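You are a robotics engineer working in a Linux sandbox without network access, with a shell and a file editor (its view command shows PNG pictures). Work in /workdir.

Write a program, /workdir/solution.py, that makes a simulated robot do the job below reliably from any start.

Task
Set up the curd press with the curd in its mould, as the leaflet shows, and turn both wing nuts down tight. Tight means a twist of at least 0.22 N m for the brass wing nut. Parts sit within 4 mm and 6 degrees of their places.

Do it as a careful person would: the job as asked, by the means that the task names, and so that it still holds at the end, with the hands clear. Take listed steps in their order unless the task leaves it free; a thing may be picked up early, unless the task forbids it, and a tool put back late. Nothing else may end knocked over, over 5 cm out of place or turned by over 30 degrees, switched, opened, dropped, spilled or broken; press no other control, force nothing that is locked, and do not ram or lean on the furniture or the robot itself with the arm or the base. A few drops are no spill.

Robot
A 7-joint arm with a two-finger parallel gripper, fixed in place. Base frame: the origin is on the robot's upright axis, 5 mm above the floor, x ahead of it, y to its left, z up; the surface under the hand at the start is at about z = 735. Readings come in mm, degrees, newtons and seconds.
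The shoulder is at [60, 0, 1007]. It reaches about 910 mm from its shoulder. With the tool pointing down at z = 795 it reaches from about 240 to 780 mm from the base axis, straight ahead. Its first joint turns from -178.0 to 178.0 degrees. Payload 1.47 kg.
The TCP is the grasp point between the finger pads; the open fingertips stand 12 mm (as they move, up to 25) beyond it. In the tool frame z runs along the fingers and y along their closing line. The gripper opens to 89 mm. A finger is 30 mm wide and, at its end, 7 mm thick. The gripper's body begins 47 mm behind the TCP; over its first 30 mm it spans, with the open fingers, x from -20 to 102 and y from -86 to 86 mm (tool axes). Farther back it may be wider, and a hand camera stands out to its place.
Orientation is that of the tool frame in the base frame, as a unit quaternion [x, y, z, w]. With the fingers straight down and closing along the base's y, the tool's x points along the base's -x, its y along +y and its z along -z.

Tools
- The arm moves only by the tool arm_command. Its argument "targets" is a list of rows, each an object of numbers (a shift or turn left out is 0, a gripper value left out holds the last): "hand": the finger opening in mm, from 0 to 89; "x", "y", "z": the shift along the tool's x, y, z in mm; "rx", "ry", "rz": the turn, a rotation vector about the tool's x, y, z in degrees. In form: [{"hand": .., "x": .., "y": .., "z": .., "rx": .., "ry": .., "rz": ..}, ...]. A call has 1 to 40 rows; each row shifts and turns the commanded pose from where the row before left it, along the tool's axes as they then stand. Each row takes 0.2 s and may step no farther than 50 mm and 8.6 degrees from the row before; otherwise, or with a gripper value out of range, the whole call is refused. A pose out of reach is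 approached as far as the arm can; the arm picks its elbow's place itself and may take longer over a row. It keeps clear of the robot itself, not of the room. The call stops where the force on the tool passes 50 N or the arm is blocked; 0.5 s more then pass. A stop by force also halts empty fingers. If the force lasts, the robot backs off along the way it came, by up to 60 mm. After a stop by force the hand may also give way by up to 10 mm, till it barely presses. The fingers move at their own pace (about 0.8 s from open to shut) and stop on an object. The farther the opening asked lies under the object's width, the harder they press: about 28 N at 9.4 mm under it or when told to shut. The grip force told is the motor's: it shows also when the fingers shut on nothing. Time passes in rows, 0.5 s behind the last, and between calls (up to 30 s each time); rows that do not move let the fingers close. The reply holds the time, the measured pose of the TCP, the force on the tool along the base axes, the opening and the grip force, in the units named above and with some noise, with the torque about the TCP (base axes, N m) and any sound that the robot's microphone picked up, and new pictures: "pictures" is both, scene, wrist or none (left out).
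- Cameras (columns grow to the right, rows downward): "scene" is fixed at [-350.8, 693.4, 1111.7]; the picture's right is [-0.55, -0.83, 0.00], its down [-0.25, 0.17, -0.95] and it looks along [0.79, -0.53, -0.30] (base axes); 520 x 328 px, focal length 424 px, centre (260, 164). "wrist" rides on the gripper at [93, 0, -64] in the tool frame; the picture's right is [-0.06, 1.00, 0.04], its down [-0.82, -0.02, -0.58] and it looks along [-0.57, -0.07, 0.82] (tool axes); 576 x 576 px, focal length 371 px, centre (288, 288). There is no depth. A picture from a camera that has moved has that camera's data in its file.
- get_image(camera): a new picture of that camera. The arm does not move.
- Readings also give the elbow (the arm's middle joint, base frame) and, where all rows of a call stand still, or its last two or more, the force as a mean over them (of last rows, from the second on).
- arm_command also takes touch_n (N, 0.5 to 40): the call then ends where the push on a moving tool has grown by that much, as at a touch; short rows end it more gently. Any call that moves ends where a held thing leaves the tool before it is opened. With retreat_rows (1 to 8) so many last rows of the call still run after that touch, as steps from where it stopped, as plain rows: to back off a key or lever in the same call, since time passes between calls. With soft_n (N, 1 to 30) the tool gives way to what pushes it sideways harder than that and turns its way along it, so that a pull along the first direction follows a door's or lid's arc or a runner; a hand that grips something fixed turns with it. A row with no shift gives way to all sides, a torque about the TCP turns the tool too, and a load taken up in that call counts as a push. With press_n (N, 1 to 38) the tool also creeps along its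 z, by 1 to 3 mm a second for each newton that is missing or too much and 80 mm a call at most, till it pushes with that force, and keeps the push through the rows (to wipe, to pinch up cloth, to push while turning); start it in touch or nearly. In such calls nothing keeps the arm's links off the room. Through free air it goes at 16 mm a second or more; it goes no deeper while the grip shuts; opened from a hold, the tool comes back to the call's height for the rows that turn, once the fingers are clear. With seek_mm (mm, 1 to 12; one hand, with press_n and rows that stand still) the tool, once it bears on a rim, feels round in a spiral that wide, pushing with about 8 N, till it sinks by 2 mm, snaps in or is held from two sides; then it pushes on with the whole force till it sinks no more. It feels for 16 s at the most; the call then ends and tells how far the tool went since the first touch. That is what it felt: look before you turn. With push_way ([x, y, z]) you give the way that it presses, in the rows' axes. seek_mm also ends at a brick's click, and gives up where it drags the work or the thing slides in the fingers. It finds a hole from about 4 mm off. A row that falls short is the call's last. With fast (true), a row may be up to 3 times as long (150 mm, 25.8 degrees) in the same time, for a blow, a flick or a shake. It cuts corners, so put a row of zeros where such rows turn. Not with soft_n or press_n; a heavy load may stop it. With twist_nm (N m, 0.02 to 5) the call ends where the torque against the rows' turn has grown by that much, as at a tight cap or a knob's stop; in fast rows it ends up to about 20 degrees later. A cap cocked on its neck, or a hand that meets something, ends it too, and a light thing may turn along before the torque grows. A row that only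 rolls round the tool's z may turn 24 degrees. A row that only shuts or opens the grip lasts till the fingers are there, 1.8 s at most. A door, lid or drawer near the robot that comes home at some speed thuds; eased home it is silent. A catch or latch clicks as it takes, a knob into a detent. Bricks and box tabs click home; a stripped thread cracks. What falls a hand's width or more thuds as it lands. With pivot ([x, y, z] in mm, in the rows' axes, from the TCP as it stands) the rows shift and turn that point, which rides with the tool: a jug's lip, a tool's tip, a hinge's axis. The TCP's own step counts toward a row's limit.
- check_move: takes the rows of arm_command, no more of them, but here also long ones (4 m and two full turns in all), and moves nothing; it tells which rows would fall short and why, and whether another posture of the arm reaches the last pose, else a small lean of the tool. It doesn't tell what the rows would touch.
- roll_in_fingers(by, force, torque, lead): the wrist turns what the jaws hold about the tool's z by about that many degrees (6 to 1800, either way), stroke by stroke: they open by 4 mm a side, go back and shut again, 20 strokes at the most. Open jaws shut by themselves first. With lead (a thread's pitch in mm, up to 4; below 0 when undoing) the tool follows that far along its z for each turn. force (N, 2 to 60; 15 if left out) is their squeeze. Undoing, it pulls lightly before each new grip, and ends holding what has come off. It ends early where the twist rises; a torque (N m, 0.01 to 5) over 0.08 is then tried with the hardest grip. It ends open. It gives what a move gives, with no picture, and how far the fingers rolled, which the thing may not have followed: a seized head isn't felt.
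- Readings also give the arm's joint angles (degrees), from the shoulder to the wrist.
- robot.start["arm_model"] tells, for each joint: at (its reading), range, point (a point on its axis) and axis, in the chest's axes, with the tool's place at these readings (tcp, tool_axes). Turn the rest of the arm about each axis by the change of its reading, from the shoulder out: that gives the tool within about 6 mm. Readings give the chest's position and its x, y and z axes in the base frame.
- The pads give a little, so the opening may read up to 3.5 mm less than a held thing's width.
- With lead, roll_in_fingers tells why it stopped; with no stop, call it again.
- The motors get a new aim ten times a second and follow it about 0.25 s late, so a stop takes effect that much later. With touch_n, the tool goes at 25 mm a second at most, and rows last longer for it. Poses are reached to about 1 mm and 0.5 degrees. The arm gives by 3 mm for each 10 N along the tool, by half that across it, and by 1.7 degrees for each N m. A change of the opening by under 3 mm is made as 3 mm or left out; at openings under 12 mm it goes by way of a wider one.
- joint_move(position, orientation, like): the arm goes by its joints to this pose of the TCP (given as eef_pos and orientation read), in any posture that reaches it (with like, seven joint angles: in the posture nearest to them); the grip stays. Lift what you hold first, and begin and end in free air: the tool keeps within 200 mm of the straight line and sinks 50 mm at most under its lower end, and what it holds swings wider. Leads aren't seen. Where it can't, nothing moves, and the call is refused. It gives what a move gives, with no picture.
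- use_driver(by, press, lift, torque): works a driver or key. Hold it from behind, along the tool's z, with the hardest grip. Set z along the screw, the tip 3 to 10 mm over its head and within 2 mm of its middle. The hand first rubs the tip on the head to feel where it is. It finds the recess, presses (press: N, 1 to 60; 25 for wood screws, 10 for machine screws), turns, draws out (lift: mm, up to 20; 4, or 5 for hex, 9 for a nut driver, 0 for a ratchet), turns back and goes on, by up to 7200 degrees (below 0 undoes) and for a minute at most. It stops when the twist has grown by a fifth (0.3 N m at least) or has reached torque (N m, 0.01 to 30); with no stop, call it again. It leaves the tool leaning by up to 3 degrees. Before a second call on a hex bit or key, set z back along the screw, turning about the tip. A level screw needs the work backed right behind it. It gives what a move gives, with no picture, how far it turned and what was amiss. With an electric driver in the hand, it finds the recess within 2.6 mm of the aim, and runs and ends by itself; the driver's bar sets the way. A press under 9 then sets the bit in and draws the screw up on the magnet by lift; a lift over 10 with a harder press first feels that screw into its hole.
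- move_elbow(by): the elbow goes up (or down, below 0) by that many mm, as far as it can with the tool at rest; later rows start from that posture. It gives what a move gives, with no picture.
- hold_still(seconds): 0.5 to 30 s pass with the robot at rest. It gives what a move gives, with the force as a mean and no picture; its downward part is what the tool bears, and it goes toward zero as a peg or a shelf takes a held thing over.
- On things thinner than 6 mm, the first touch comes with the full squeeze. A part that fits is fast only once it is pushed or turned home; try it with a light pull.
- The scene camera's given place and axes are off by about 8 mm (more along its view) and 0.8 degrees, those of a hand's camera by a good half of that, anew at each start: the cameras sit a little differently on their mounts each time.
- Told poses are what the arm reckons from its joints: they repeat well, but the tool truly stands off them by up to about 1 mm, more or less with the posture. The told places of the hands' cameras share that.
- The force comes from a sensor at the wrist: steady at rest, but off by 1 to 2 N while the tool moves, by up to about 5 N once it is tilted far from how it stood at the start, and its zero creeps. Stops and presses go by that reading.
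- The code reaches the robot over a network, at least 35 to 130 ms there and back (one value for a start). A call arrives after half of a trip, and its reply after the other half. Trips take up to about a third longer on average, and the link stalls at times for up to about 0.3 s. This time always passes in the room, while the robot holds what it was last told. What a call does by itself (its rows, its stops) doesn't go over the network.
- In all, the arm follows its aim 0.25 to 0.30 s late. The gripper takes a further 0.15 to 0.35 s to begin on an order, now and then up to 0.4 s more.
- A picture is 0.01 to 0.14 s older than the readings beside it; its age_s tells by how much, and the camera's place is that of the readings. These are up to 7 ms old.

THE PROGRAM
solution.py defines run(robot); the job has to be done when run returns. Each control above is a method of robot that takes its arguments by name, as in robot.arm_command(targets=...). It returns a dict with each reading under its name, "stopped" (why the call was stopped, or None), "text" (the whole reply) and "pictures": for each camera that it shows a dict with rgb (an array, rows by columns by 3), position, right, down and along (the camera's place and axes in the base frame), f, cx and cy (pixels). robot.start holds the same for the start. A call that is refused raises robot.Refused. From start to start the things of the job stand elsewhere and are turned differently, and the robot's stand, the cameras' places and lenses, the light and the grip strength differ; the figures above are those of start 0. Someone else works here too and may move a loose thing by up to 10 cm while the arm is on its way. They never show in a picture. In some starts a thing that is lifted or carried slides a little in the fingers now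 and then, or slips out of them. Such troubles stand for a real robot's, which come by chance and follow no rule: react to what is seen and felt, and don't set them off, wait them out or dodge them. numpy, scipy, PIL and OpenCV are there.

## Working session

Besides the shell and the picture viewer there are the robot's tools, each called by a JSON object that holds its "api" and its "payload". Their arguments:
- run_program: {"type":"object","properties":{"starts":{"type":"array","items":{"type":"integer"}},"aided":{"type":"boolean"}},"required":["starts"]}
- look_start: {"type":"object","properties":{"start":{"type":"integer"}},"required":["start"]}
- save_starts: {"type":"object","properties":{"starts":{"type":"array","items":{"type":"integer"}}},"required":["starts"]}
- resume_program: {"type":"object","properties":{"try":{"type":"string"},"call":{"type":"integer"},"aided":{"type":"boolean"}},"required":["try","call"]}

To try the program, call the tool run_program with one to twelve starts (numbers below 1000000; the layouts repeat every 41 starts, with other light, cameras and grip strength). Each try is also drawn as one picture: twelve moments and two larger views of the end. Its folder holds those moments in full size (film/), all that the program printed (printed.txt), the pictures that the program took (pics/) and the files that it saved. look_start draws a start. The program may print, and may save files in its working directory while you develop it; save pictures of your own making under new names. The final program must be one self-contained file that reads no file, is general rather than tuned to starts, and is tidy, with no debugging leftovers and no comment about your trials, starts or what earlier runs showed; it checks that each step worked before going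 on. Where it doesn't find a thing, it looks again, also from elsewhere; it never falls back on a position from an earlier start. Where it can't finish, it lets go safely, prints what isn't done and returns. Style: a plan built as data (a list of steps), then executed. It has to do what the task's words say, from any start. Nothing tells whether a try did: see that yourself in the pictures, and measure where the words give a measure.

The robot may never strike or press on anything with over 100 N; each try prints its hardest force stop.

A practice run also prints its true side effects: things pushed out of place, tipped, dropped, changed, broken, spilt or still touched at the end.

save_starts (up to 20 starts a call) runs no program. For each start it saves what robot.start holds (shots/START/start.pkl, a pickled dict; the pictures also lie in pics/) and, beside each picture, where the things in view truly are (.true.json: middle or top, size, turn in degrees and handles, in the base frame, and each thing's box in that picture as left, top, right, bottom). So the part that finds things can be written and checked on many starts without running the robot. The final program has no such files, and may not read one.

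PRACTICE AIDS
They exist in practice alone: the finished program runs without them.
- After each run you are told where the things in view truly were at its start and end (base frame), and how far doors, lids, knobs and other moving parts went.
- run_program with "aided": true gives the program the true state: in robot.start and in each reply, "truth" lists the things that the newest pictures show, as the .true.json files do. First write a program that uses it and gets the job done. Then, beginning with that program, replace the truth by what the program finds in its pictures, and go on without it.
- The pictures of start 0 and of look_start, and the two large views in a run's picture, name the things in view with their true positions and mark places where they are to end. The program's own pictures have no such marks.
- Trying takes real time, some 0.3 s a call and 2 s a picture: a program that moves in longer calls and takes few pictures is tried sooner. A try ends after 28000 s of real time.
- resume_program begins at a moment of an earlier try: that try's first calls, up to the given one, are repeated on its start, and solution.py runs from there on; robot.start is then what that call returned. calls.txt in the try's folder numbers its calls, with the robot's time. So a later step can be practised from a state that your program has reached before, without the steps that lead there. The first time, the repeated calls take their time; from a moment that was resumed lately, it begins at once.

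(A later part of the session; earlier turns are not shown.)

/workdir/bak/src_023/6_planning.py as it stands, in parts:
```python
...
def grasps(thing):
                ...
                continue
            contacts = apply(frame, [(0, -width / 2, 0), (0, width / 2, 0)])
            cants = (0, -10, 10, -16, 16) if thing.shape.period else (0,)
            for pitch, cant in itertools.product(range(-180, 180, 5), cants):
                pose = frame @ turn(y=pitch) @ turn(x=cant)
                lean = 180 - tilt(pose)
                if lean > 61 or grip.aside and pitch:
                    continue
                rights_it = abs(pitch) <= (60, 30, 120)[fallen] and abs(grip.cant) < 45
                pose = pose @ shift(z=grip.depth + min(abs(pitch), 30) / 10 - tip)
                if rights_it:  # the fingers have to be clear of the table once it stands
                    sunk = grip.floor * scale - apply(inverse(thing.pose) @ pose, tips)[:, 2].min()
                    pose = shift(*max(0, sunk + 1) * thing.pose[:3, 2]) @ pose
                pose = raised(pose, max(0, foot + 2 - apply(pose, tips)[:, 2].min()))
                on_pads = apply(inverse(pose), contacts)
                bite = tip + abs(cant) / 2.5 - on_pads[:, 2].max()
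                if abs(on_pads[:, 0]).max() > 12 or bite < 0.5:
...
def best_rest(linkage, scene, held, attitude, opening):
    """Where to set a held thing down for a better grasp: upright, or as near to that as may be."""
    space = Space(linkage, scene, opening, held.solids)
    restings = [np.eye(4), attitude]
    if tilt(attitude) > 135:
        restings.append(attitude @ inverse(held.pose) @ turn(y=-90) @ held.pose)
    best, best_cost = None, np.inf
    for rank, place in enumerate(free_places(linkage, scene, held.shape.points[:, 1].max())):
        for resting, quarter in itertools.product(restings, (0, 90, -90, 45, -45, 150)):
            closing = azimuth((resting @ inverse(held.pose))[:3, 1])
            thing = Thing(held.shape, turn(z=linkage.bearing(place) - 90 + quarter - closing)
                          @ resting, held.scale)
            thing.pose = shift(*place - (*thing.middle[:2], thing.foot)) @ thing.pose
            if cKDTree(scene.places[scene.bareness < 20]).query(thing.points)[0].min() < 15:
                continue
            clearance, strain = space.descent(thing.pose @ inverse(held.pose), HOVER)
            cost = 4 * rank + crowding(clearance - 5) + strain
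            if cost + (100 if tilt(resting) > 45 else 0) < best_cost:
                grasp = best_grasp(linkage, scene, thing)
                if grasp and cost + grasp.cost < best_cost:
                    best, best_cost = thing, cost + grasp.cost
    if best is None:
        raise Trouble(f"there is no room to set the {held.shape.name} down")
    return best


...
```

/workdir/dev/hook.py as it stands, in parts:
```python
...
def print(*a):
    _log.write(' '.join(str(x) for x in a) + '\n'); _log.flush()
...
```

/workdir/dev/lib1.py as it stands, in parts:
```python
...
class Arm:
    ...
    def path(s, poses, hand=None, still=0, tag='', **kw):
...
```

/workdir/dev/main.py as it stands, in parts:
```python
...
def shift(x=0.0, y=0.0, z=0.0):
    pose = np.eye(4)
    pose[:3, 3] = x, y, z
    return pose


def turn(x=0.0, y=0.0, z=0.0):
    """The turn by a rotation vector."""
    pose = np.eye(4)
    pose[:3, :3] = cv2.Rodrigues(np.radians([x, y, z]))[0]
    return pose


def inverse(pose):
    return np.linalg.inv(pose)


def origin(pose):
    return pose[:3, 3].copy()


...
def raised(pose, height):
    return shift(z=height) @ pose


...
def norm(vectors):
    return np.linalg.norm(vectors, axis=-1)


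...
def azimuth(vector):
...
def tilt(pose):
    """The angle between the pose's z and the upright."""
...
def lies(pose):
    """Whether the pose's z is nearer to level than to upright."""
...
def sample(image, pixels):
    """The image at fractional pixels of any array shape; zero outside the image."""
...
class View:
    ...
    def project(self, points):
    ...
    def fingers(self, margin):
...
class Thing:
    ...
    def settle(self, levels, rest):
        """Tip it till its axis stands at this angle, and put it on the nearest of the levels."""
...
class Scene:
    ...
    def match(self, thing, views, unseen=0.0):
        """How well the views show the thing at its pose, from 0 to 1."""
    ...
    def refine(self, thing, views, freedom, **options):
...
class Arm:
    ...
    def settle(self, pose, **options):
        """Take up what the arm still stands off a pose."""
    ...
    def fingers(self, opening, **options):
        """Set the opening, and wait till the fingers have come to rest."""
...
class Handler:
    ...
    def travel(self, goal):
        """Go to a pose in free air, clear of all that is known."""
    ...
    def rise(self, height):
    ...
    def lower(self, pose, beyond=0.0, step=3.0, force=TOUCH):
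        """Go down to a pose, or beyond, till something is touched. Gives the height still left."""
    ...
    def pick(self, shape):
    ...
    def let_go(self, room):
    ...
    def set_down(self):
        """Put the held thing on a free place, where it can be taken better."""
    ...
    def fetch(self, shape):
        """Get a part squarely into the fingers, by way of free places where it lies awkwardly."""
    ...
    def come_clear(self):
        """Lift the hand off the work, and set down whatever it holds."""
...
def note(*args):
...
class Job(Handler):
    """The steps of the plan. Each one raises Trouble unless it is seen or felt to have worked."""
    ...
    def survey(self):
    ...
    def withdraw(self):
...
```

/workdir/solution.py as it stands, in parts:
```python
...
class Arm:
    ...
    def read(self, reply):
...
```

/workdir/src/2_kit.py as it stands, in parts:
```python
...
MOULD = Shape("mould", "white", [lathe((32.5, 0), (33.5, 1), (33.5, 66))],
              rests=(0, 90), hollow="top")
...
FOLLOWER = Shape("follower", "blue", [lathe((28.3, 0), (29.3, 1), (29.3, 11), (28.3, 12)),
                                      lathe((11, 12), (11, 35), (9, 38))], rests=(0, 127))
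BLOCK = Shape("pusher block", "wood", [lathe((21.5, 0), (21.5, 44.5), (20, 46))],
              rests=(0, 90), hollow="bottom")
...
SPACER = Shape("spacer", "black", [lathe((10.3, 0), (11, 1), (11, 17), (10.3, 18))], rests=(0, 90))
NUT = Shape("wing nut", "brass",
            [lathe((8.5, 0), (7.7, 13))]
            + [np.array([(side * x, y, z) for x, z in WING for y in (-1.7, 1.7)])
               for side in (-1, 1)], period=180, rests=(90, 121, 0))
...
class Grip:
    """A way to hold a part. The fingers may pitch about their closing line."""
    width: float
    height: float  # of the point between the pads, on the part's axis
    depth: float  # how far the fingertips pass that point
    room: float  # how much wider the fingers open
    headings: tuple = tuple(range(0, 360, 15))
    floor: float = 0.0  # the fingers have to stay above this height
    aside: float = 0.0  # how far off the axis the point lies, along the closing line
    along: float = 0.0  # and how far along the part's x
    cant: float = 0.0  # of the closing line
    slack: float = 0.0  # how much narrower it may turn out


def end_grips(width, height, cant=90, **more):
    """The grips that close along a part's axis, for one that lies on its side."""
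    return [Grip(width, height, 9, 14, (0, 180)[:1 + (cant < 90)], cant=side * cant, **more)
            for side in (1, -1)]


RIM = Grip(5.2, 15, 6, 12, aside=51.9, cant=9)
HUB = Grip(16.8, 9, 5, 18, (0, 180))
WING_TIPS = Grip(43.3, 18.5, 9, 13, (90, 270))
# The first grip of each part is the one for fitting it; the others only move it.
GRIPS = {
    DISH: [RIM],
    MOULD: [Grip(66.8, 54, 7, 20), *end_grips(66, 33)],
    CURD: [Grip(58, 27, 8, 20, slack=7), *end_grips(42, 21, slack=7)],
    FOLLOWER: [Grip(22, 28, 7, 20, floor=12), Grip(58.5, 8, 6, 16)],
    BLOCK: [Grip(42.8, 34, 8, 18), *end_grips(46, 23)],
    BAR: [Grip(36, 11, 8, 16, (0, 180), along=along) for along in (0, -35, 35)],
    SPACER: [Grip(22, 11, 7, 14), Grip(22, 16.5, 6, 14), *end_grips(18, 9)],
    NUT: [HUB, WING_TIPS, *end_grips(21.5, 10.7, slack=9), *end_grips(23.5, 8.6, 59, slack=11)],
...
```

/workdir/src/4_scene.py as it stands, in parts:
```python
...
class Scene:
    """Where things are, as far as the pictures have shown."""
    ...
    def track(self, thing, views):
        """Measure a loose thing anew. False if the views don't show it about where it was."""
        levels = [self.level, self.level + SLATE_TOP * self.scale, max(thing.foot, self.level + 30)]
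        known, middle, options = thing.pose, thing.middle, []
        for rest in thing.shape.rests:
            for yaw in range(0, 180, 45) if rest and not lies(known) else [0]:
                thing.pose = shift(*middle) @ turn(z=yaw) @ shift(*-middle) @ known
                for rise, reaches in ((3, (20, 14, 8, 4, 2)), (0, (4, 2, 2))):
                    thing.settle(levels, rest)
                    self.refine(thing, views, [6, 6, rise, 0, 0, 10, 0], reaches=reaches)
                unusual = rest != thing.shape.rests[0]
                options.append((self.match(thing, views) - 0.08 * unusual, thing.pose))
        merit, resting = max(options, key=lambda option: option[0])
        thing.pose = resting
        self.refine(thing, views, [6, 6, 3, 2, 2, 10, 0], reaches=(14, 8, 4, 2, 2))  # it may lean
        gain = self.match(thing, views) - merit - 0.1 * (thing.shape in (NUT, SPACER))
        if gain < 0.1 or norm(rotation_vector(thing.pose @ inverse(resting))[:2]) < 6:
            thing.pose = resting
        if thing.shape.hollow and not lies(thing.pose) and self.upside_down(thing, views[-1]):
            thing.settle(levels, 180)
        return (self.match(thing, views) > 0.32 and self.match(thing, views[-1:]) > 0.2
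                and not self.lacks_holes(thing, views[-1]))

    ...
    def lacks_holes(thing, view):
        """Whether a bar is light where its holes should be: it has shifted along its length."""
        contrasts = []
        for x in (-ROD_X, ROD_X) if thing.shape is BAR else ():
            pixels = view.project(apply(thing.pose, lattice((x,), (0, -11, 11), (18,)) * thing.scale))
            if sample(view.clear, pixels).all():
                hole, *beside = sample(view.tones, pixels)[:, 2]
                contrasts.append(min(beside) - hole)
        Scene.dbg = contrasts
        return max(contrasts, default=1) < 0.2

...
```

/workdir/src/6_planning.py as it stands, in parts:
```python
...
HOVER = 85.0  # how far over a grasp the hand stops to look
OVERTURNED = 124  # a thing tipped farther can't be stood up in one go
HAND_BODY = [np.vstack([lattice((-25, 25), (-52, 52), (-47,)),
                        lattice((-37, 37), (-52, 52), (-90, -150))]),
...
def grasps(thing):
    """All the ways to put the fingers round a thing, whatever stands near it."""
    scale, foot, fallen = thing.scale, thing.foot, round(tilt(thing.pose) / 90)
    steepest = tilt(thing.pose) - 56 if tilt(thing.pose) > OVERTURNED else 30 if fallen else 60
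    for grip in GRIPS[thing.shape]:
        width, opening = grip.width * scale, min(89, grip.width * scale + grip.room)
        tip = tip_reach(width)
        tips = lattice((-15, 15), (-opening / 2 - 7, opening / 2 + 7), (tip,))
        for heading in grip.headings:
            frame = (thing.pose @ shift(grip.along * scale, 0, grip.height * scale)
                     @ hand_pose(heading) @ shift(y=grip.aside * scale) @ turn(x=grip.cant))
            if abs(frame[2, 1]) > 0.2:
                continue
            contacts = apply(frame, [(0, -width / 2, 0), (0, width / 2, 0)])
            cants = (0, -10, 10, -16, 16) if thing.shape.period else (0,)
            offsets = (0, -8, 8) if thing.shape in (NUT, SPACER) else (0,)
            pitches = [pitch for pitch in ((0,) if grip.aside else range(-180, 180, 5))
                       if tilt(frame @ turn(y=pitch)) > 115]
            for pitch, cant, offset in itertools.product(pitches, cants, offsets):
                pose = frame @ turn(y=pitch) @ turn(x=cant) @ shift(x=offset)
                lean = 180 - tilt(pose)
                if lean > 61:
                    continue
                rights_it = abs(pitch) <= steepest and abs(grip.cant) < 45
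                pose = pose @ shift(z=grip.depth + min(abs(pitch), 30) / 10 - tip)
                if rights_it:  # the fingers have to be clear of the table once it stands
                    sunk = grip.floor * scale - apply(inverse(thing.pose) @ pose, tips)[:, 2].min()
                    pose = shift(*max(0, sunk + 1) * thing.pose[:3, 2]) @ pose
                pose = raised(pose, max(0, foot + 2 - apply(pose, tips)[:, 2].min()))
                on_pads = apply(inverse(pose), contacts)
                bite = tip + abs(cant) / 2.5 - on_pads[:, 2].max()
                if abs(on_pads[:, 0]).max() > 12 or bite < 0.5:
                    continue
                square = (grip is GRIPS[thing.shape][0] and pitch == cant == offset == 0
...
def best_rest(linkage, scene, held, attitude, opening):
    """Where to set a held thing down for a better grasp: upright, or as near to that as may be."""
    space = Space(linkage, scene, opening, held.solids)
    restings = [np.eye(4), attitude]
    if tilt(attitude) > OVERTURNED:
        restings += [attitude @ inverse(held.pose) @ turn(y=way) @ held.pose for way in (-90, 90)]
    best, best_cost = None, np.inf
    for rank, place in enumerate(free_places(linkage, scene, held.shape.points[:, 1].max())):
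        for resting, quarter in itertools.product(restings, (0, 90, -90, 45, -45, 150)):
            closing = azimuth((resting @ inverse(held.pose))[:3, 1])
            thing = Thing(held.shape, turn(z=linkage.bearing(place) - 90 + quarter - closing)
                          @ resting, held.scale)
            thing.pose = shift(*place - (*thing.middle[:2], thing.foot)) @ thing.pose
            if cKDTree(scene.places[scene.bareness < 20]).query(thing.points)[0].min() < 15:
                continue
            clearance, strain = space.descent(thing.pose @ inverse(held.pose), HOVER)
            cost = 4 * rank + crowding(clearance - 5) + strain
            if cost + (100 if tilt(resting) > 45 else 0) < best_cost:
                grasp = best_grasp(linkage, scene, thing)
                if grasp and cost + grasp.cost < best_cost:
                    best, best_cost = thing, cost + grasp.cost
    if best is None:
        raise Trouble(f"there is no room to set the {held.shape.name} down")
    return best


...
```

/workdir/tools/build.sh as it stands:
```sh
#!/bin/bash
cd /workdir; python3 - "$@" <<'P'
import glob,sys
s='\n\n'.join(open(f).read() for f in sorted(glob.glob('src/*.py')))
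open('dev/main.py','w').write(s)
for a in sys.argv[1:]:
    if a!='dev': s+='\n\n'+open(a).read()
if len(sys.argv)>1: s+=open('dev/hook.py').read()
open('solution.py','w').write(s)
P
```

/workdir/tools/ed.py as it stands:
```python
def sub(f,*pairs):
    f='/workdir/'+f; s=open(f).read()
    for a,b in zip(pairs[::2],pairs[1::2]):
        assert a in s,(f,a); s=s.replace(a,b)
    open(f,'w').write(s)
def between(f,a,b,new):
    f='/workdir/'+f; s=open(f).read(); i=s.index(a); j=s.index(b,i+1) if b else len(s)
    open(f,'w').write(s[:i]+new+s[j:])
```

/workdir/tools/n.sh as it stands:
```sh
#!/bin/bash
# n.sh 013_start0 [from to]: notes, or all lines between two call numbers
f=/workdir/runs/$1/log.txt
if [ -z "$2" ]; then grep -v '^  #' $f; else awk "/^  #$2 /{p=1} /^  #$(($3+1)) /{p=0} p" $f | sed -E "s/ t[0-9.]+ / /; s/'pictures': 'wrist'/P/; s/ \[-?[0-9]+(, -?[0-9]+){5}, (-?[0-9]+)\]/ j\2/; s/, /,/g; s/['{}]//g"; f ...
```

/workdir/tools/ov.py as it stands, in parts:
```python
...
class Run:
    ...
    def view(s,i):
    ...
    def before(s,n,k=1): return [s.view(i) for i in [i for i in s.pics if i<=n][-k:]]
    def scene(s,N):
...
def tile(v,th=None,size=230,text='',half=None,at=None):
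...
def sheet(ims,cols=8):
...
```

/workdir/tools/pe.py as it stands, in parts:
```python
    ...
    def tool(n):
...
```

```bash
cd /workdir && python3 - <<'P'
import sys; sys.path.insert(0,'tools')
from ed import *
sub('src/4_scene.py','''        Scene.dbg = contrasts
''','','default=1) < 0.2','default=1) < 0.25')
sub('src/2_kit.py',
'''    slack: float = 0.0  # how much narrower it may turn out
''','''    slack: float = 0.0  # how much narrower it may turn out
    offset: float = 0.0  # how far off the pads' middle it may be held where room is short
''',
'''cant=side * cant, **more)
            for side''','''cant=side * cant, offset=11,
                 slack=slack) for side''','cant=90, **more):','cant=90, slack=0):',
'18, (0, 180))','18, (0, 180), offset=8)','(90, 270))','(90, 270), offset=8)',
'Grip(58.5, 8, 6, 16)','Grip(58.5, 8, 6, 16, offset=8)',
'*end_grips(46, 23)]','*end_grips(46, 23), *end_grips(56, 23, 72, slack=10)]',
'''[Grip(22, 11, 7, 14), Grip(22, 16.5, 6, 14), *end_grips(18, 9)]''','''[Grip(22, 11, 7, 14, offset=8), Grip(22, 16.5, 6, 14), *end_grips(18, 9),
             *end_grips(23, 9, 70, slack=5)]''')
sub('src/6_planning.py','''            offsets = (0, -8, 8) if thing.shape in (NUT, SPACER) else (0,)
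''','''            offsets = sorted({0, -grip.offset, grip.offset})
''')
P
tools/build.sh dev; timeout 500 python3 tools/t7.py "[(SPACER,90),(BLOCK,90),(FOLLOWER,127),(NUT,90),(NUT,121),(NUT,0)]" 024_start28 024_start32; cat dev/e7.py
```

```text
024_24 244 (23, np.float64(0.0), (np.float64(11.89916876863299), np.float64(1.406091437445518)))
024_start28 spacer 90 281 -acer420 308 -acer428 269 310 385 252 23s
024_start28 pusher block 90 237 249 265 270 254 238 262 240 9s
024_start28 follower 127 -base520 -base589 231 236 231 -base614 274 277 12s
024_start28 wing nut 90 251 253 229 273 257 303 -base577 323 13s
024_start28 wing nut 121 386 441 -base603 249 355 518 246 459 13s
024_start28 wing nut 0 159 12 161 13 206 -base545 221 186 41s
024_start32 spacer 90 290 283 -base487 -base472 -base568 345 269 287 26s
024_start32 pusher block 90 262 223 262 159 256 263 280 225 10s
024_start32 follower 127 242 195 -base362 -base423 223 210 147 146 4s
024_start32 wing nut 90 515 545 653 -base541 286 243 342 -base608 17s
024_start32 wing nut 121 355 370 385 275 303 -base575 -base535 -base591 15s
024_start32 wing nut 0 283 184 177 162 21 205 167 16 46s
def run(robot):
    job=Job(robot); job.survey(); S=job.scene
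    track=S.track; want={}
    def flip(t):
        m=apply(inverse(t.pose),t.middle); t.pose=t.pose@shift(*m)@turn(x=180)@shift(*-m)
    def tr(t,views):
        z=t.pose[:3,2].copy(); ok=track(t,views)
        if t.pose[:3,2]@z<0: flip(t)
        return ok
    S.track=tr; S.tell_ends=lambda t,v:[0]
    inv=int(abs(robot.start['eef_pos'][0])*10)%2
    for shape,goal in ((BLOCK,90*inv),(MOULD,90-90*inv),(SPACER,90),(CURD,90)):
        print('==',shape.name,goal)
        try:
            for t in S.loose:
                if t.shape is shape: flip(t)
            for k in range(5):
                job.pick(shape); print('grasp cost',job.grasp.cost); job.set_down(); t=S.loose[-1]; note(job,'laid',t)
                if shape.mouth:
                    job.arm.fingers(89)
                    for p in job.viewpoints(t.middle,220): job.look_from(p)
                    note(job,'round',t)
                if abs(tilt(t.pose)-goal)<10: break
        except Trouble as e:
            print('TROUBLE',e); job.come_clear()
    job.withdraw(); job.travel(shift(*robot.start['eef_pos'])@hand_pose(40)); job.arm.command([STILL],pictures='both')
```

```bash
cd /workdir
cat > dev/e10.py <<'P'
def run(robot):
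    global grasps
    job=Job(robot); job.survey(); orig=grasps; S=job.scene
    for shape,angle in ((FOLLOWER,102),(SPACER,90),(BLOCK,90),(MOULD,90)):
        print('==',shape.name)
        try:
            job.fetch(shape); job.set_down(); mine=S.loose[-1]
            grasps=lambda t:[g for g in orig(t) if 180-tilt(g.pose)>54 and g.grip is GRIPS[shape][0] and t is mine and g.pose[2,0]>0]
            job.pick(shape); grasps=orig
            pose=job.arm.tool@turn(y=-angle)
            job.travel(pose); job.lower(raised(pose,-75)); job.lower(raised(pose,-125),0,1.5,2.5); job.let_go(20); job.rise(100)
            job.last_seen[shape]=origin(pose); job.arm.fingers(89); note(job,'laid',mine)
        except Trouble as e:
            print('TROUBLE setup',e); grasps=orig; job.come_clear(); continue
        for k in range(3):
            try:
                if shape is not FOLLOWER and k==0:
                    grasps=lambda t:[g for g in orig(t) if abs(g.grip.cant)>45 and (shape is not SPACER or abs(g.grip.cant)<80)]
                    job.pick(shape); grasps=orig; job.set_down()
                job.fetch(shape); job.set_down(); print('OK'); break
            except Trouble as e:
                print('TROUBLE',e); grasps=orig; job.come_clear()
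    job.withdraw()
P
tools/build.sh dev/e10.py
```

```text
(no output)
```

{"api": "run_program", "payload": {"starts": [28,32], "aided": true}}

```text
start 28: the program ran to its end; ended at 810 s after 404 calls; force stops 0; side effects: press follower on the floor; picture: runs/025_start28/film.png
truly, at the start (base frame, mm): curd press base middle [579.0, 88.0, 849.0], turned -86.0 degrees; steel drip dish middle [450.0, 284.0, 756.0], turned 90.0 degrees; white mould middle [377.0, 413.0, 778.0], turned -56.0 degrees; round curd middle [620.0, 442.0, 772.0], turned -101.0 degrees; blue follower disc middle [416.0, 577.0, 764.0], turned -20.0 degrees; wooden pusher block middle [562.0, -274.0, 768.0], turned 144.0 degrees; pressure bar middle [750.0, -252.0, 754.0], turned -52.0 degrees; black spacer middle [469.0, -28.0, 754.0], turned -126.0 degrees; black spacer middle [535.0, -220.0, 754.0], turned 116.0 degrees; brass wing nut middle [620.0, -125.0, 753.0], turned -57.0 degrees; brass wing nut middle [712.0, -94.0, 753.0], turned -165.0 degrees
truly, at the end (base frame, mm): curd press base middle [579.0, 88.0, 849.0], turned -86.0 degrees; steel drip dish middle [450.0, 284.0, 756.0], turned 90.0 degrees; white mould middle [377.0, 398.0, 779.0], turned -41.0 degrees; round curd middle [620.0, 442.0, 772.0], turned -101.0 degrees; blue follower disc middle [463.0, -111.0, 24.0], turned 59.0 degrees; wooden pusher block middle [599.0, -313.0, 768.0], turned 131.0 degrees; pressure bar middle [750.0, -252.0, 754.0], turned -52.0 degrees; black spacer middle [451.0, 516.0, 754.0], turned 95.0 degrees; black spacer middle [510.0, -159.0, 756.0], turned -100.0 degrees; brass wing nut middle [621.0, -126.0, 753.0], turned -57.0 degrees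; brass wing nut middle [712.0, -94.0, 753.0], turned -165.0 degrees; small slate board middle [591.0, 450.0, 747.0], turned -95.0 degrees
truly, parts that move: pod machine lid turns from 0 (shut) to 95 (open) degrees: -0 at the start, -0 to -0 on the way, -0 at the end

start 32: the program ran to its end; ended at 942 s after 437 calls; force stops 0; side effects: none; picture: runs/025_start32/film.png
truly, at the start (base frame, mm): curd press base middle [464.0, 251.0, 835.0], turned -21.0 degrees; steel drip dish middle [270.0, 364.0, 748.0], turned -42.0 degrees; white mould middle [108.0, 480.0, 769.0], turned 46.0 degrees; round curd middle [261.0, 644.0, 758.0], turned 124.0 degrees; blue follower disc middle [154.0, 601.0, 756.0], turned -122.0 degrees; wooden pusher block middle [614.0, 104.0, 760.0], turned -6.0 degrees; pressure bar middle [707.0, 136.0, 746.0], turned -54.0 degrees; black spacer middle [608.0, 17.0, 746.0], turned 81.0 degrees; black spacer middle [535.0, 51.0, 746.0], turned 54.0 degrees; brass wing nut middle [718.0, 280.0, 746.0], turned -131.0 degrees; brass wing nut middle [526.0, 346.0, 746.0], turned -17.0 degrees
truly, at the end (base frame, mm): curd press base middle [464.0, 251.0, 835.0], turned -21.0 degrees; steel drip dish middle [270.0, 364.0, 748.0], turned -42.0 degrees; white mould middle [127.0, 449.0, 769.0], turned 32.0 degrees; round curd middle [261.0, 644.0, 758.0], turned 124.0 degrees; blue follower disc middle [156.0, 595.0, 765.0], turned 81.0 degrees; wooden pusher block middle [616.0, 106.0, 760.0], turned -8.0 degrees; pressure bar middle [707.0, 136.0, 746.0], turned -54.0 degrees; black spacer middle [657.0, 5.0, 746.0], turned -18.0 degrees; black spacer middle [339.0, 457.0, 748.0], turned 49.0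 degrees; brass wing nut middle [718.0, 280.0, 746.0], turned -131.0 degrees; brass wing nut middle [526.0, 346.0, 746.0], turned -17.0 degrees; small slate board middle [260.0, 504.0, 740.0], turned 3.0 degrees
```

```bash
cd /workdir && tools/build.sh dev; tools/c.sh 025
```

```text
## 025_start28

 follower;41 T;45 G;50 R;62 T;66 G;77 laid ERR [59.9 -15.3 -4.];TROUBLE the follower is nowhere to be seen;TROUBLE the follower is nowhere to be seen;TROUBLE the follower is nowhere to be seen;
 spacer;191 T;195 G;197 R;207 T;211 G;REFUSED joint_move [531.4 -171.1 1194.8] [-22. -28. 0. 132. 28. 25. -34.] it found no way there; nothing moved;224 laid ERR [34.1 -13.2 -740.] tt90;231 doubt;TROUBLE the spacer wasn't taken: the fingers have no way to it;247 T;251 G;255 R;OK;
 pusher block;267 T;271 G;273 R;285 T;289 G;TROUBLE setup a place is out of reach;292 R;
 mould;304 T;308 G;310 R;322 T;326 G;337 laid ERR [25.3 23.7 -732.] tt90;344 doubt ERR [-0.4 0.2 13.] tt90;TROUBLE the mould wasn't taken: the fingers have no way to it;372 doubt ERR [3. -2.6 12.8] tt90;TROUBLE the mould wasn't taken: it isn't where it was;400 doubt tt90;TROUBLE the mould wasn't taken: it isn't where it was;
## 025_start32

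 follower;37 T;41 G;43 R;52 T;56 G;65 laid ERR [27.8 -17.1 -721.] tt128;77 T t127 ERR [-1.1 -1.3 17.2] tt128;81 G ERR [-0.9 -1.4 17.2] tt128;83 R tt91;94 T t127 tt90;98 doubt t127 tt90;128 doubt t127 ERR [-3.1 -0.6 5.2] tt90;TROUBLE the follower wasn't taken: it isn't where it was;169 T t127 ERR [17.1 -6.2 5.2] tt90;172 doubt t127 ERR [18.1 -3.2 3.2] tt90;
 spacer;181 T;185 G;190 R;193 R;202 T;206 G;215 laid ERR [30.4 -12.4 -736.] tt90;222 doubt;TROUBLE the spacer wasn't taken: the fingers have no way to it;235 T;239 G;241 R;OK;
 pusher block;250 T;254 G;TROUBLE setup the pusher block slipped out of the fingers;
 mould;262 T;266 G;268 R;280 T;284 G;295 laid ERR [8.5 32.9 -724.] tt90;316 doubt ERR [-0.3 -0.7 17.7] tt90;TROUBLE the mould wasn't taken: the fingers have no way to it;346 T t90 ERR [-0.4 -0.9 14.2] tt90;350 G ERR [-0.7 -0.9 14.2] tt90;352 R ERR [0.1 -1. 14.] tt90;364 T t90 ERR [-0.1 -0.3 13.2] tt90;368 G ERR [0.3 -0.3 13.1] tt90;373 R tt178;382 T t180;389 G tt180;395 R ERR [-0.9 -0.4 13.8] tt90;407 T t90 ERR [0.6 -0.3 13.2] tt90;411 G ERR [0.9 -1.3 14.2] tt90;416 R;425 T;429 G;431 R tt1;OK;
```

```bash
cd /workdir && python3 tools/w.py 025_start32 follower 79 88; python3 - <<'P'
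import sys; sys.path.insert(0,'/workdir/tools')
from ov import *
ims=[]
for name,n in (('025_start28',372),('025_start28',400),('025_start32',77),('025_start32',94)):
    R=Run(name); N=[N for N in R.notes if N['n']==n][0]; S,th=R.scene(N)
    for v in R.before(n,2): ims.append(tile(v,th,330,'%.2f t%.0f'%(S.match(th,[v]),tilt(th.pose))))
sheet(ims,4)
for n in (81,83): print(180-tilt(R.view(80).tool), Rot.from_quat(R.calls[n][2]['orientation']).as_matrix()[2])
P
```

```text
79 a 124,617,776 F -1,1,0 g 71.7 0.0  | 126,610,756 t128 y-87
80 aP 123,617,775 F -1,1,-0 g 71.7 0.1  | 126,610,756 t128 y-87
81 a 123,616,774 F -1,1,-0 g 56.0 27.7  | 125,610,756 t128 y-87
82 a 124,617,860 F -1,0,-1 g 56.0 27.6  | 125,609,841 t128 y-87
83 j 171,589,861 F -2,0,-1 g 56.0 27.6  | 154,593,851 t91 y98
84 a 173,590,785 F -2,0,-1 g 56.0 27.9  | 156,593,774 t92 y111
85 a 172,590,776 F -2,0,-0 g 56.0 28.3 TOUCH | 155,593,766 t91 y99
86 a 171,590,776 F -2,0,-1 g 72.5 0.0  | 157,601,766 t90 y81
87 a 171,589,861 F -2,0,-1 g 72.5 0.0  | 157,597,766 t90 y81
88 a 171,589,861 F -2,0,-1 g 41.7 0.2  | 157,597,766 t90 y81
1.9506883424680552 [ 0. -0. -1.]
1.9506883424680552 [-0.6  0.  -0.8]
```

View /workdir/pics/a.png

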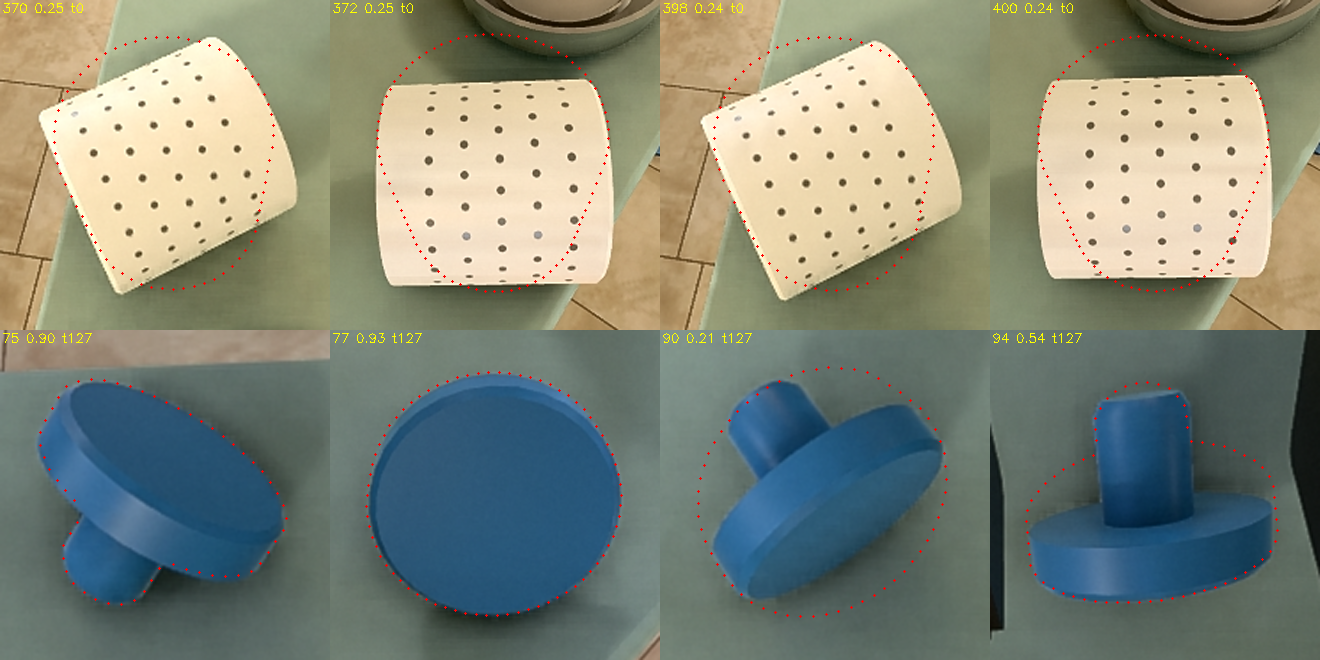

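```bash
cd /workdir && python3 - <<'P'
import sys; sys.path.insert(0,'/workdir/tools')
from ov import *
R=Run('025_start28'); N=[N for N in R.notes if N['n']==372][0]; S,th=R.scene(N); V=R.before(372,2)
np.set_printoptions(precision=2)
for v in V: print(v.table_tone, (sample(v.tones,v.project(th.middle+np.array([[0,0,0],[10,10,10],[-10,10,5],[5,-15,0]])))-v.table_tone).tolist().__repr__()[:0], (sample(v.tones,v.project(th.middle+np.array([[0,0,0],[10,10,10],[-10,10,5]])))-v.table_tone).ravel())
known,middle=th.pose,th.middle
levels=[S.level,S.level+6,S.level+30]
for yaw in range(0,180,30):
    th.pose = shift(*middle) @ turn(z=yaw) @ shift(*-middle) @ known
    for rise, reaches in ((3, (20, 14, 8, 4, 2)), (0, (4, 2, 2))):
        th.settle(levels, 90); a=azimuth(th.pose[:3,2]); S.refine(th, V, [6, 6, rise, 0, 0, 10, 0], reaches=reaches); print('%.0f->%.0f foot %.1f m %.2f'%(a,azimuth(th.pose[:3,2]),th.foot-S.level,S.match(th,V)),end='  ')
    print()
print(R.cam.table_tone)
P
```

```text
[-0.01 -0.29  5.09]  [0.11 0.08 0.36 0.1  0.1  0.38 0.05 0.13 0.44]
[-0.01 -0.29  5.  ]  [0.1  0.15 0.46 0.09 0.14 0.44 0.09 0.16 0.46]
-27->-40 foot 23.8 m 0.38  -40->-38 foot 30.0 m 0.21  
3->3 foot -6.1 m 0.10  3->4 foot 0.0 m 0.10  
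33->49 foot -0.5 m 0.78  49->49 foot -0.0 m 0.76  
63->49 foot -0.5 m 0.78  49->49 foot -0.0 m 0.76  
93->89 foot -7.7 m 0.12  89->87 foot 0.0 m 0.12  
123->140 foot 23.6 m 0.38  140->142 foot 30.0 m 0.21  
[-0.01 -0.29  5.1 ]
```

```bash
cd /workdir && python3 - <<'P'
import sys; sys.path.insert(0,'tools')
from ed import *
sub('src/2_kit.py','rests=(0, 127)','rests=(0, 127, 90)')
sub('src/6_planning.py',
'''    steepest = tilt(thing.pose) - 56 if tilt(thing.pose) > OVERTURNED else 30 if fallen else 60
''','',
'''rights_it = abs(pitch) <= steepest and''','''rights_it = abs(pitch) <= (60, 30, 120)[fallen] and''',
'''    if tilt(attitude) > OVERTURNED:
        restings += [attitude @ inverse(held.pose) @ turn(y=way) @ held.pose for way in (-90, 90)]
''',
'''    if tilt(attitude) > 135:
        restings.append(attitude @ inverse(held.pose) @ turn(y=-90) @ held.pose)
''',
'''OVERTURNED = 124  # a thing tipped farther can't be stood up in one go
''','')
sub('src/4_scene.py',
'''        for rest in thing.shape.rests:
            for yaw in range(0, 180, 45) if rest and not lies(known) else [0]:
''','''        for rest in sorted(thing.shape.rests, key=lambda rest: abs(rest - tilt(known))):
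            toppled = rest and not lies(known)
            if toppled and options[0][0] > 0.6:
                break
            for yaw in range(0, 360, 40) if toppled else [0]:
''')
sub('dev/e10.py','((FOLLOWER,102),(SPACER,90),(BLOCK,90),(MOULD,90))','((SPACER,90),(BLOCK,90),(MOULD,90),(FOLLOWER,102))',
"if abs(g.grip.cant)>45 and (shape is not SPACER or abs(g.grip.cant)<80)]","if norm(t.middle-origin(pose))<150 and (not lies(t.pose) and shape is not SPACER or abs(g.grip.cant)>45 and (shape is not SPACER or abs(g.grip.cant)<80))]",
"note(job,'laid',mine)","note(job,'laid',mine); others=[t for t in S.loose if t.shape is shape]; S.fitted+=others; [S.loose.remove(t) for t in others]")
P
tools/build.sh dev/e10.py
```

```text
(no output)
```

{"api": "run_program", "payload": {"starts": [32,33], "aided": true}}

```text
start 32: the program ran to its end; ended at 978 s after 415 calls; force stops 0; side effects: none; picture: runs/026_start32/film.png
truly, at the start (base frame, mm): curd press base middle [464.0, 251.0, 835.0], turned -21.0 degrees; steel drip dish middle [270.0, 364.0, 748.0], turned -42.0 degrees; white mould middle [108.0, 480.0, 769.0], turned 46.0 degrees; round curd middle [261.0, 644.0, 758.0], turned 124.0 degrees; blue follower disc middle [154.0, 601.0, 756.0], turned -122.0 degrees; wooden pusher block middle [614.0, 104.0, 760.0], turned -6.0 degrees; pressure bar middle [707.0, 136.0, 746.0], turned -54.0 degrees; black spacer middle [608.0, 17.0, 746.0], turned 81.0 degrees; black spacer middle [535.0, 51.0, 746.0], turned 54.0 degrees; brass wing nut middle [718.0, 280.0, 746.0], turned -131.0 degrees; brass wing nut middle [526.0, 346.0, 746.0], turned -17.0 degrees
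truly, at the end (base frame, mm): curd press base middle [464.0, 251.0, 835.0], turned -21.0 degrees; steel drip dish middle [270.0, 364.0, 748.0], turned -42.0 degrees; white mould middle [110.0, 475.0, 769.0], turned -70.0 degrees; round curd middle [261.0, 644.0, 758.0], turned 124.0 degrees; blue follower disc middle [154.0, 593.0, 756.0], turned 163.0 degrees; wooden pusher block middle [620.0, 102.0, 760.0], turned 65.0 degrees; pressure bar middle [707.0, 136.0, 746.0], turned -54.0 degrees; black spacer middle [608.0, 17.0, 746.0], turned 81.0 degrees; black spacer middle [683.0, -21.0, 746.0], turned 52.0 degrees; brass wing nut middle [718.0, 280.0, 746.0], turned -131.0 degrees; brass wing nut middle [526.0, 346.0, 746.0], turned -17.0 degrees; small slate board middle [260.0, 504.0, 740.0], turned 3.0 degrees
truly, parts that move: pod machine lid turns from 0 (shut) to 95 (open) degrees: -0 at the start, -0 to -0 on the way, -0 at the end

start 33: the program ran to its end; ended at 893 s after 385 calls; force stops 0; side effects: none; picture: runs/026_start33/film.png
truly, at the start (base frame, mm): curd press base middle [432.0, -48.0, 848.0], turned -81.0 degrees; steel drip dish middle [346.0, 171.0, 759.0], turned -83.0 degrees; white mould middle [309.0, 333.0, 781.0], turned 8.0 degrees; round curd middle [547.0, 360.0, 769.0], turned 84.0 degrees; blue follower disc middle [478.0, -260.0, 767.0], turned -117.0 degrees; wooden pusher block middle [259.0, 385.0, 771.0], turned 74.0 degrees; pressure bar middle [587.0, -361.0, 757.0], turned 93.0 degrees; black spacer middle [513.0, -373.0, 757.0], turned 17.0 degrees; black spacer middle [557.0, -198.0, 757.0], turned 34.0 degrees; brass wing nut middle [410.0, -304.0, 756.0], turned -171.0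 degrees; small slate board middle [440.0, 316.0, 751.0], turned 125.0 degrees; leaflet middle [697.0, 94.0, 880.0], turned -75.0 degrees
truly, at the end (base frame, mm):
```

```bash
cd /workdir && tools/build.sh dev; tools/c.sh 026
```

```text
## 026_start32

 spacer;39 T;43 G;TROUBLE setup the spacer slipped out of the fingers;
 pusher block;51 T;55 G;57 R tt1;66 T;70 G;77 laid ERR [-16.6 35.9 -732.] tt90;89 T t90 ERR [-1.5 0.4 6.2] tt90;94 G ERR [-0.6 0.6 6.2] tt90;96 R ERR [-0.7 -0.4 5.8] tt90;107 T t90 ERR [-0.6 0.5 7.2] tt90;111 G ERR [-0.2 0.6 7.2] tt90;115 R tt180;124 T t180 tt180;131 G tt180;136 R ERR [1.5 0.3 9.8] tt91;148 T t90 ERR [-0.9 -1.4 9.2] tt90;152 G ERR [-1.9 -1.1 9.1] tt90;157 R;166 T;170 G;172 R tt1;OK;
 mould;184 T;188 G;190 R;202 T;206 G;216 laid ERR [-5.3 33.3 -730.] tt90;228 T t90 ERR [-1.2 -0.9 8.2] tt90;233 G ERR [-1.2 -10.1 8.2] tt79;235 R ERR [1.2 9. 9.7] tt78;247 doubt t90 ERR [2.7 23.5 8.2] tt90;TROUBLE the mould wasn't taken: it isn't where it was;261 T t90 ERR [-1.2 -1.7 8.2] tt90;265 G ERR [-0.3 -1.7 8.2] tt90;267 R ERR [-0.4 -1.8 8.6] tt90;279 T t90 ERR [0.6 -1.3 8.2] tt90;283 G ERR [1. -1.4 8.2] tt90;288 R;297 T;301 G;303 R;OK;
 follower;312 T;316 G;318 R;327 T;331 G;340 laid ERR [32.3 0.9 -721.] tt128;352 T t127 ERR [-0.3 -0.7 17.2] tt128;355 doubt t127 ERR [-0.3 -0.7 19.2] tt128;368 T t127 ERR [-0.4 -0.2 19.2] tt128;372 G ERR [-0.9 -0.7 19.2] tt128;374 R ERR [0.1 -0.7 4.9] tt91;385 T t90 ERR [-0.9 -1.2 5.2] tt90;389 G ERR [-0.9 -0.5 5.2] tt90;TROUBLE the follower slipped out of the fingers;403 T;407 G;409 R;OK;
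## 026_start33

 spacer;40 T;44 G;48 R;57 T;61 G;70 laid ERR [2.9 -1.1 -748.] tt180;77 doubt tt180;TROUBLE the spacer wasn't taken: the fingers have no way to it;90 T tt180;94 G tt180;96 R tt180;OK;
 pusher block;105 T;109 G;114 R;126 T;130 G;TROUBLE setup a place is out of reach;REFUSED joint_move [448.9 -447.3 873.9] [-49. 24. 0. 138. 0. -37. -0.] it found no way there; nothing moved;136 R;
 mould;148 T;152 G;154 R;164 T;168 G;176 laid;188 T t90;195 doubt t90;TROUBLE the mould wasn't taken: the fingers didn't shut on its width;208 T t90;212 G;214 R;226 T t90;230 G;235 R;244 T;248 G;250 R;OK;
 follower;262 T;266 G;268 R;277 T;281 G;290 laid;303 T t127;306 doubt t127;321 T t127;324 doubt t127;339 T t127;343 G;347 R;357 T t90;361 G;363 R;372 T;376 G;378 R;OK;
```

```bash
cd /workdir; python3 tools/w.py 026_start32 follower 352 355; python3 tools/w.py 026_start32 follower 368 372; python3 tools/w.py 026_start33 follower 303 306; grep -c "e10\|TROUBLE setup" solution.py
```

```text
352 aP 125,595,851 F -0,0,-1 g 40.9 0.1  | 121,592,756 t128 y-146
353 j 126,595,851 F -0,0,-1 g 40.9 0.0  | 121,592,756 t128 y-146
354 a 125,595,804 F -0,0,0 g 41.2 0.8 TOUCH | 121,592,756 t128 y-152
355 a 125,594,851 F -0,-0,-1 g 40.9 0.1  | 121,592,756 t128 y-151
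368 aP 115,586,860 F -0,0,-0 g 72.5 0.1  | 121,592,756 t128 y-151
369 j 115,586,860 F -1,0,-0 g 72.5 0.0  | 121,592,756 t128 y-151
370 a 114,586,775 F -1,0,-0 g 72.5 0.0  | 121,592,756 t128 y-151
371 aP 115,586,776 F -1,0,-0 g 72.5 0.0  | 121,592,756 t128 y-151
372 a 116,586,776 F -1,0,-0 g 55.2 26.8  | 122,592,756 t128 y-150
303 aP 494,-243,862 F -0,0,0 g 41.7 0.0  | None
304 j 495,-241,861 F -1,0,0 g 41.7 0.2  | None
305 a 496,-241,814 F -0,1,1 g 42.5 1.7 TOUCH | None
306 a 495,-241,861 F 0,1,0 g 41.7 0.0  | None
0
```

```bash
cd /workdir && python3 - <<'P'
import sys; sys.path.insert(0,'tools')
from ed import *
sub('src/6_planning.py',
'''            pitches = [pitch for pitch in ((0,) if grip.aside else range(-180, 180, 5))
''','''            pitches = [pitch for pitch in range(-grip.pitch, grip.pitch + 1, 5)
''',
'''                if rights_it:  # the fingers''','''                if rights_it or grip.floor:  # the fingers''')
sub('src/2_kit.py',
'''    floor: float = 0.0 ''','''    pitch: int = 180  # how far they may pitch off the part's axis
    floor: float = 0.0 ''',
'aside=51.9, cant=9)','pitch=0, aside=51.9, cant=9)','floor=12)','pitch=90, floor=12)')
P
tools/build.sh dev; python3 -c "import ast;ast.parse(open('solution.py').read())"; python3 tools/t5.py "[17,29]"; grep -n "Grip(" src/2_kit.py
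```

```text
17 fol 10; blo 10; nut 0 60; nut 10/8 60 20s
29 cur 30; fol 10; nut 0 60; nut 0 60 20s
72:    return [Grip(width, height, 9, 14, (0, 180)[:1 + (cant < 90)], cant=side * cant, offset=11,
76:RIM = Grip(5.2, 15, 6, 12, pitch=0, aside=51.9, cant=9)
77:HUB = Grip(16.8, 9, 5, 18, (0, 180), offset=8)
78:WING_TIPS = Grip(43.3, 18.5, 9, 13, (90, 270), offset=8)
82:    MOULD: [Grip(66.8, 54, 7, 20), *end_grips(66, 33)],
83:    CURD: [Grip(58, 27, 8, 20, slack=7), *end_grips(42, 21, slack=7)],
84:    FOLLOWER: [Grip(22, 28, 7, 20, pitch=90, floor=12), Grip(58.5, 8, 6, 16, offset=8)],
85:    BLOCK: [Grip(42.8, 34, 8, 18), *end_grips(46, 23), *end_grips(56, 23, 72, slack=10)],
86:    BAR: [Grip(36, 11, 8, 16, (0, 180), along=along) for along in (0, -35, 35)],
87:    SPACER: [Grip(22, 11, 7, 14, offset=8), Grip(22, 16.5, 6, 14), *end_grips(18, 9),
```

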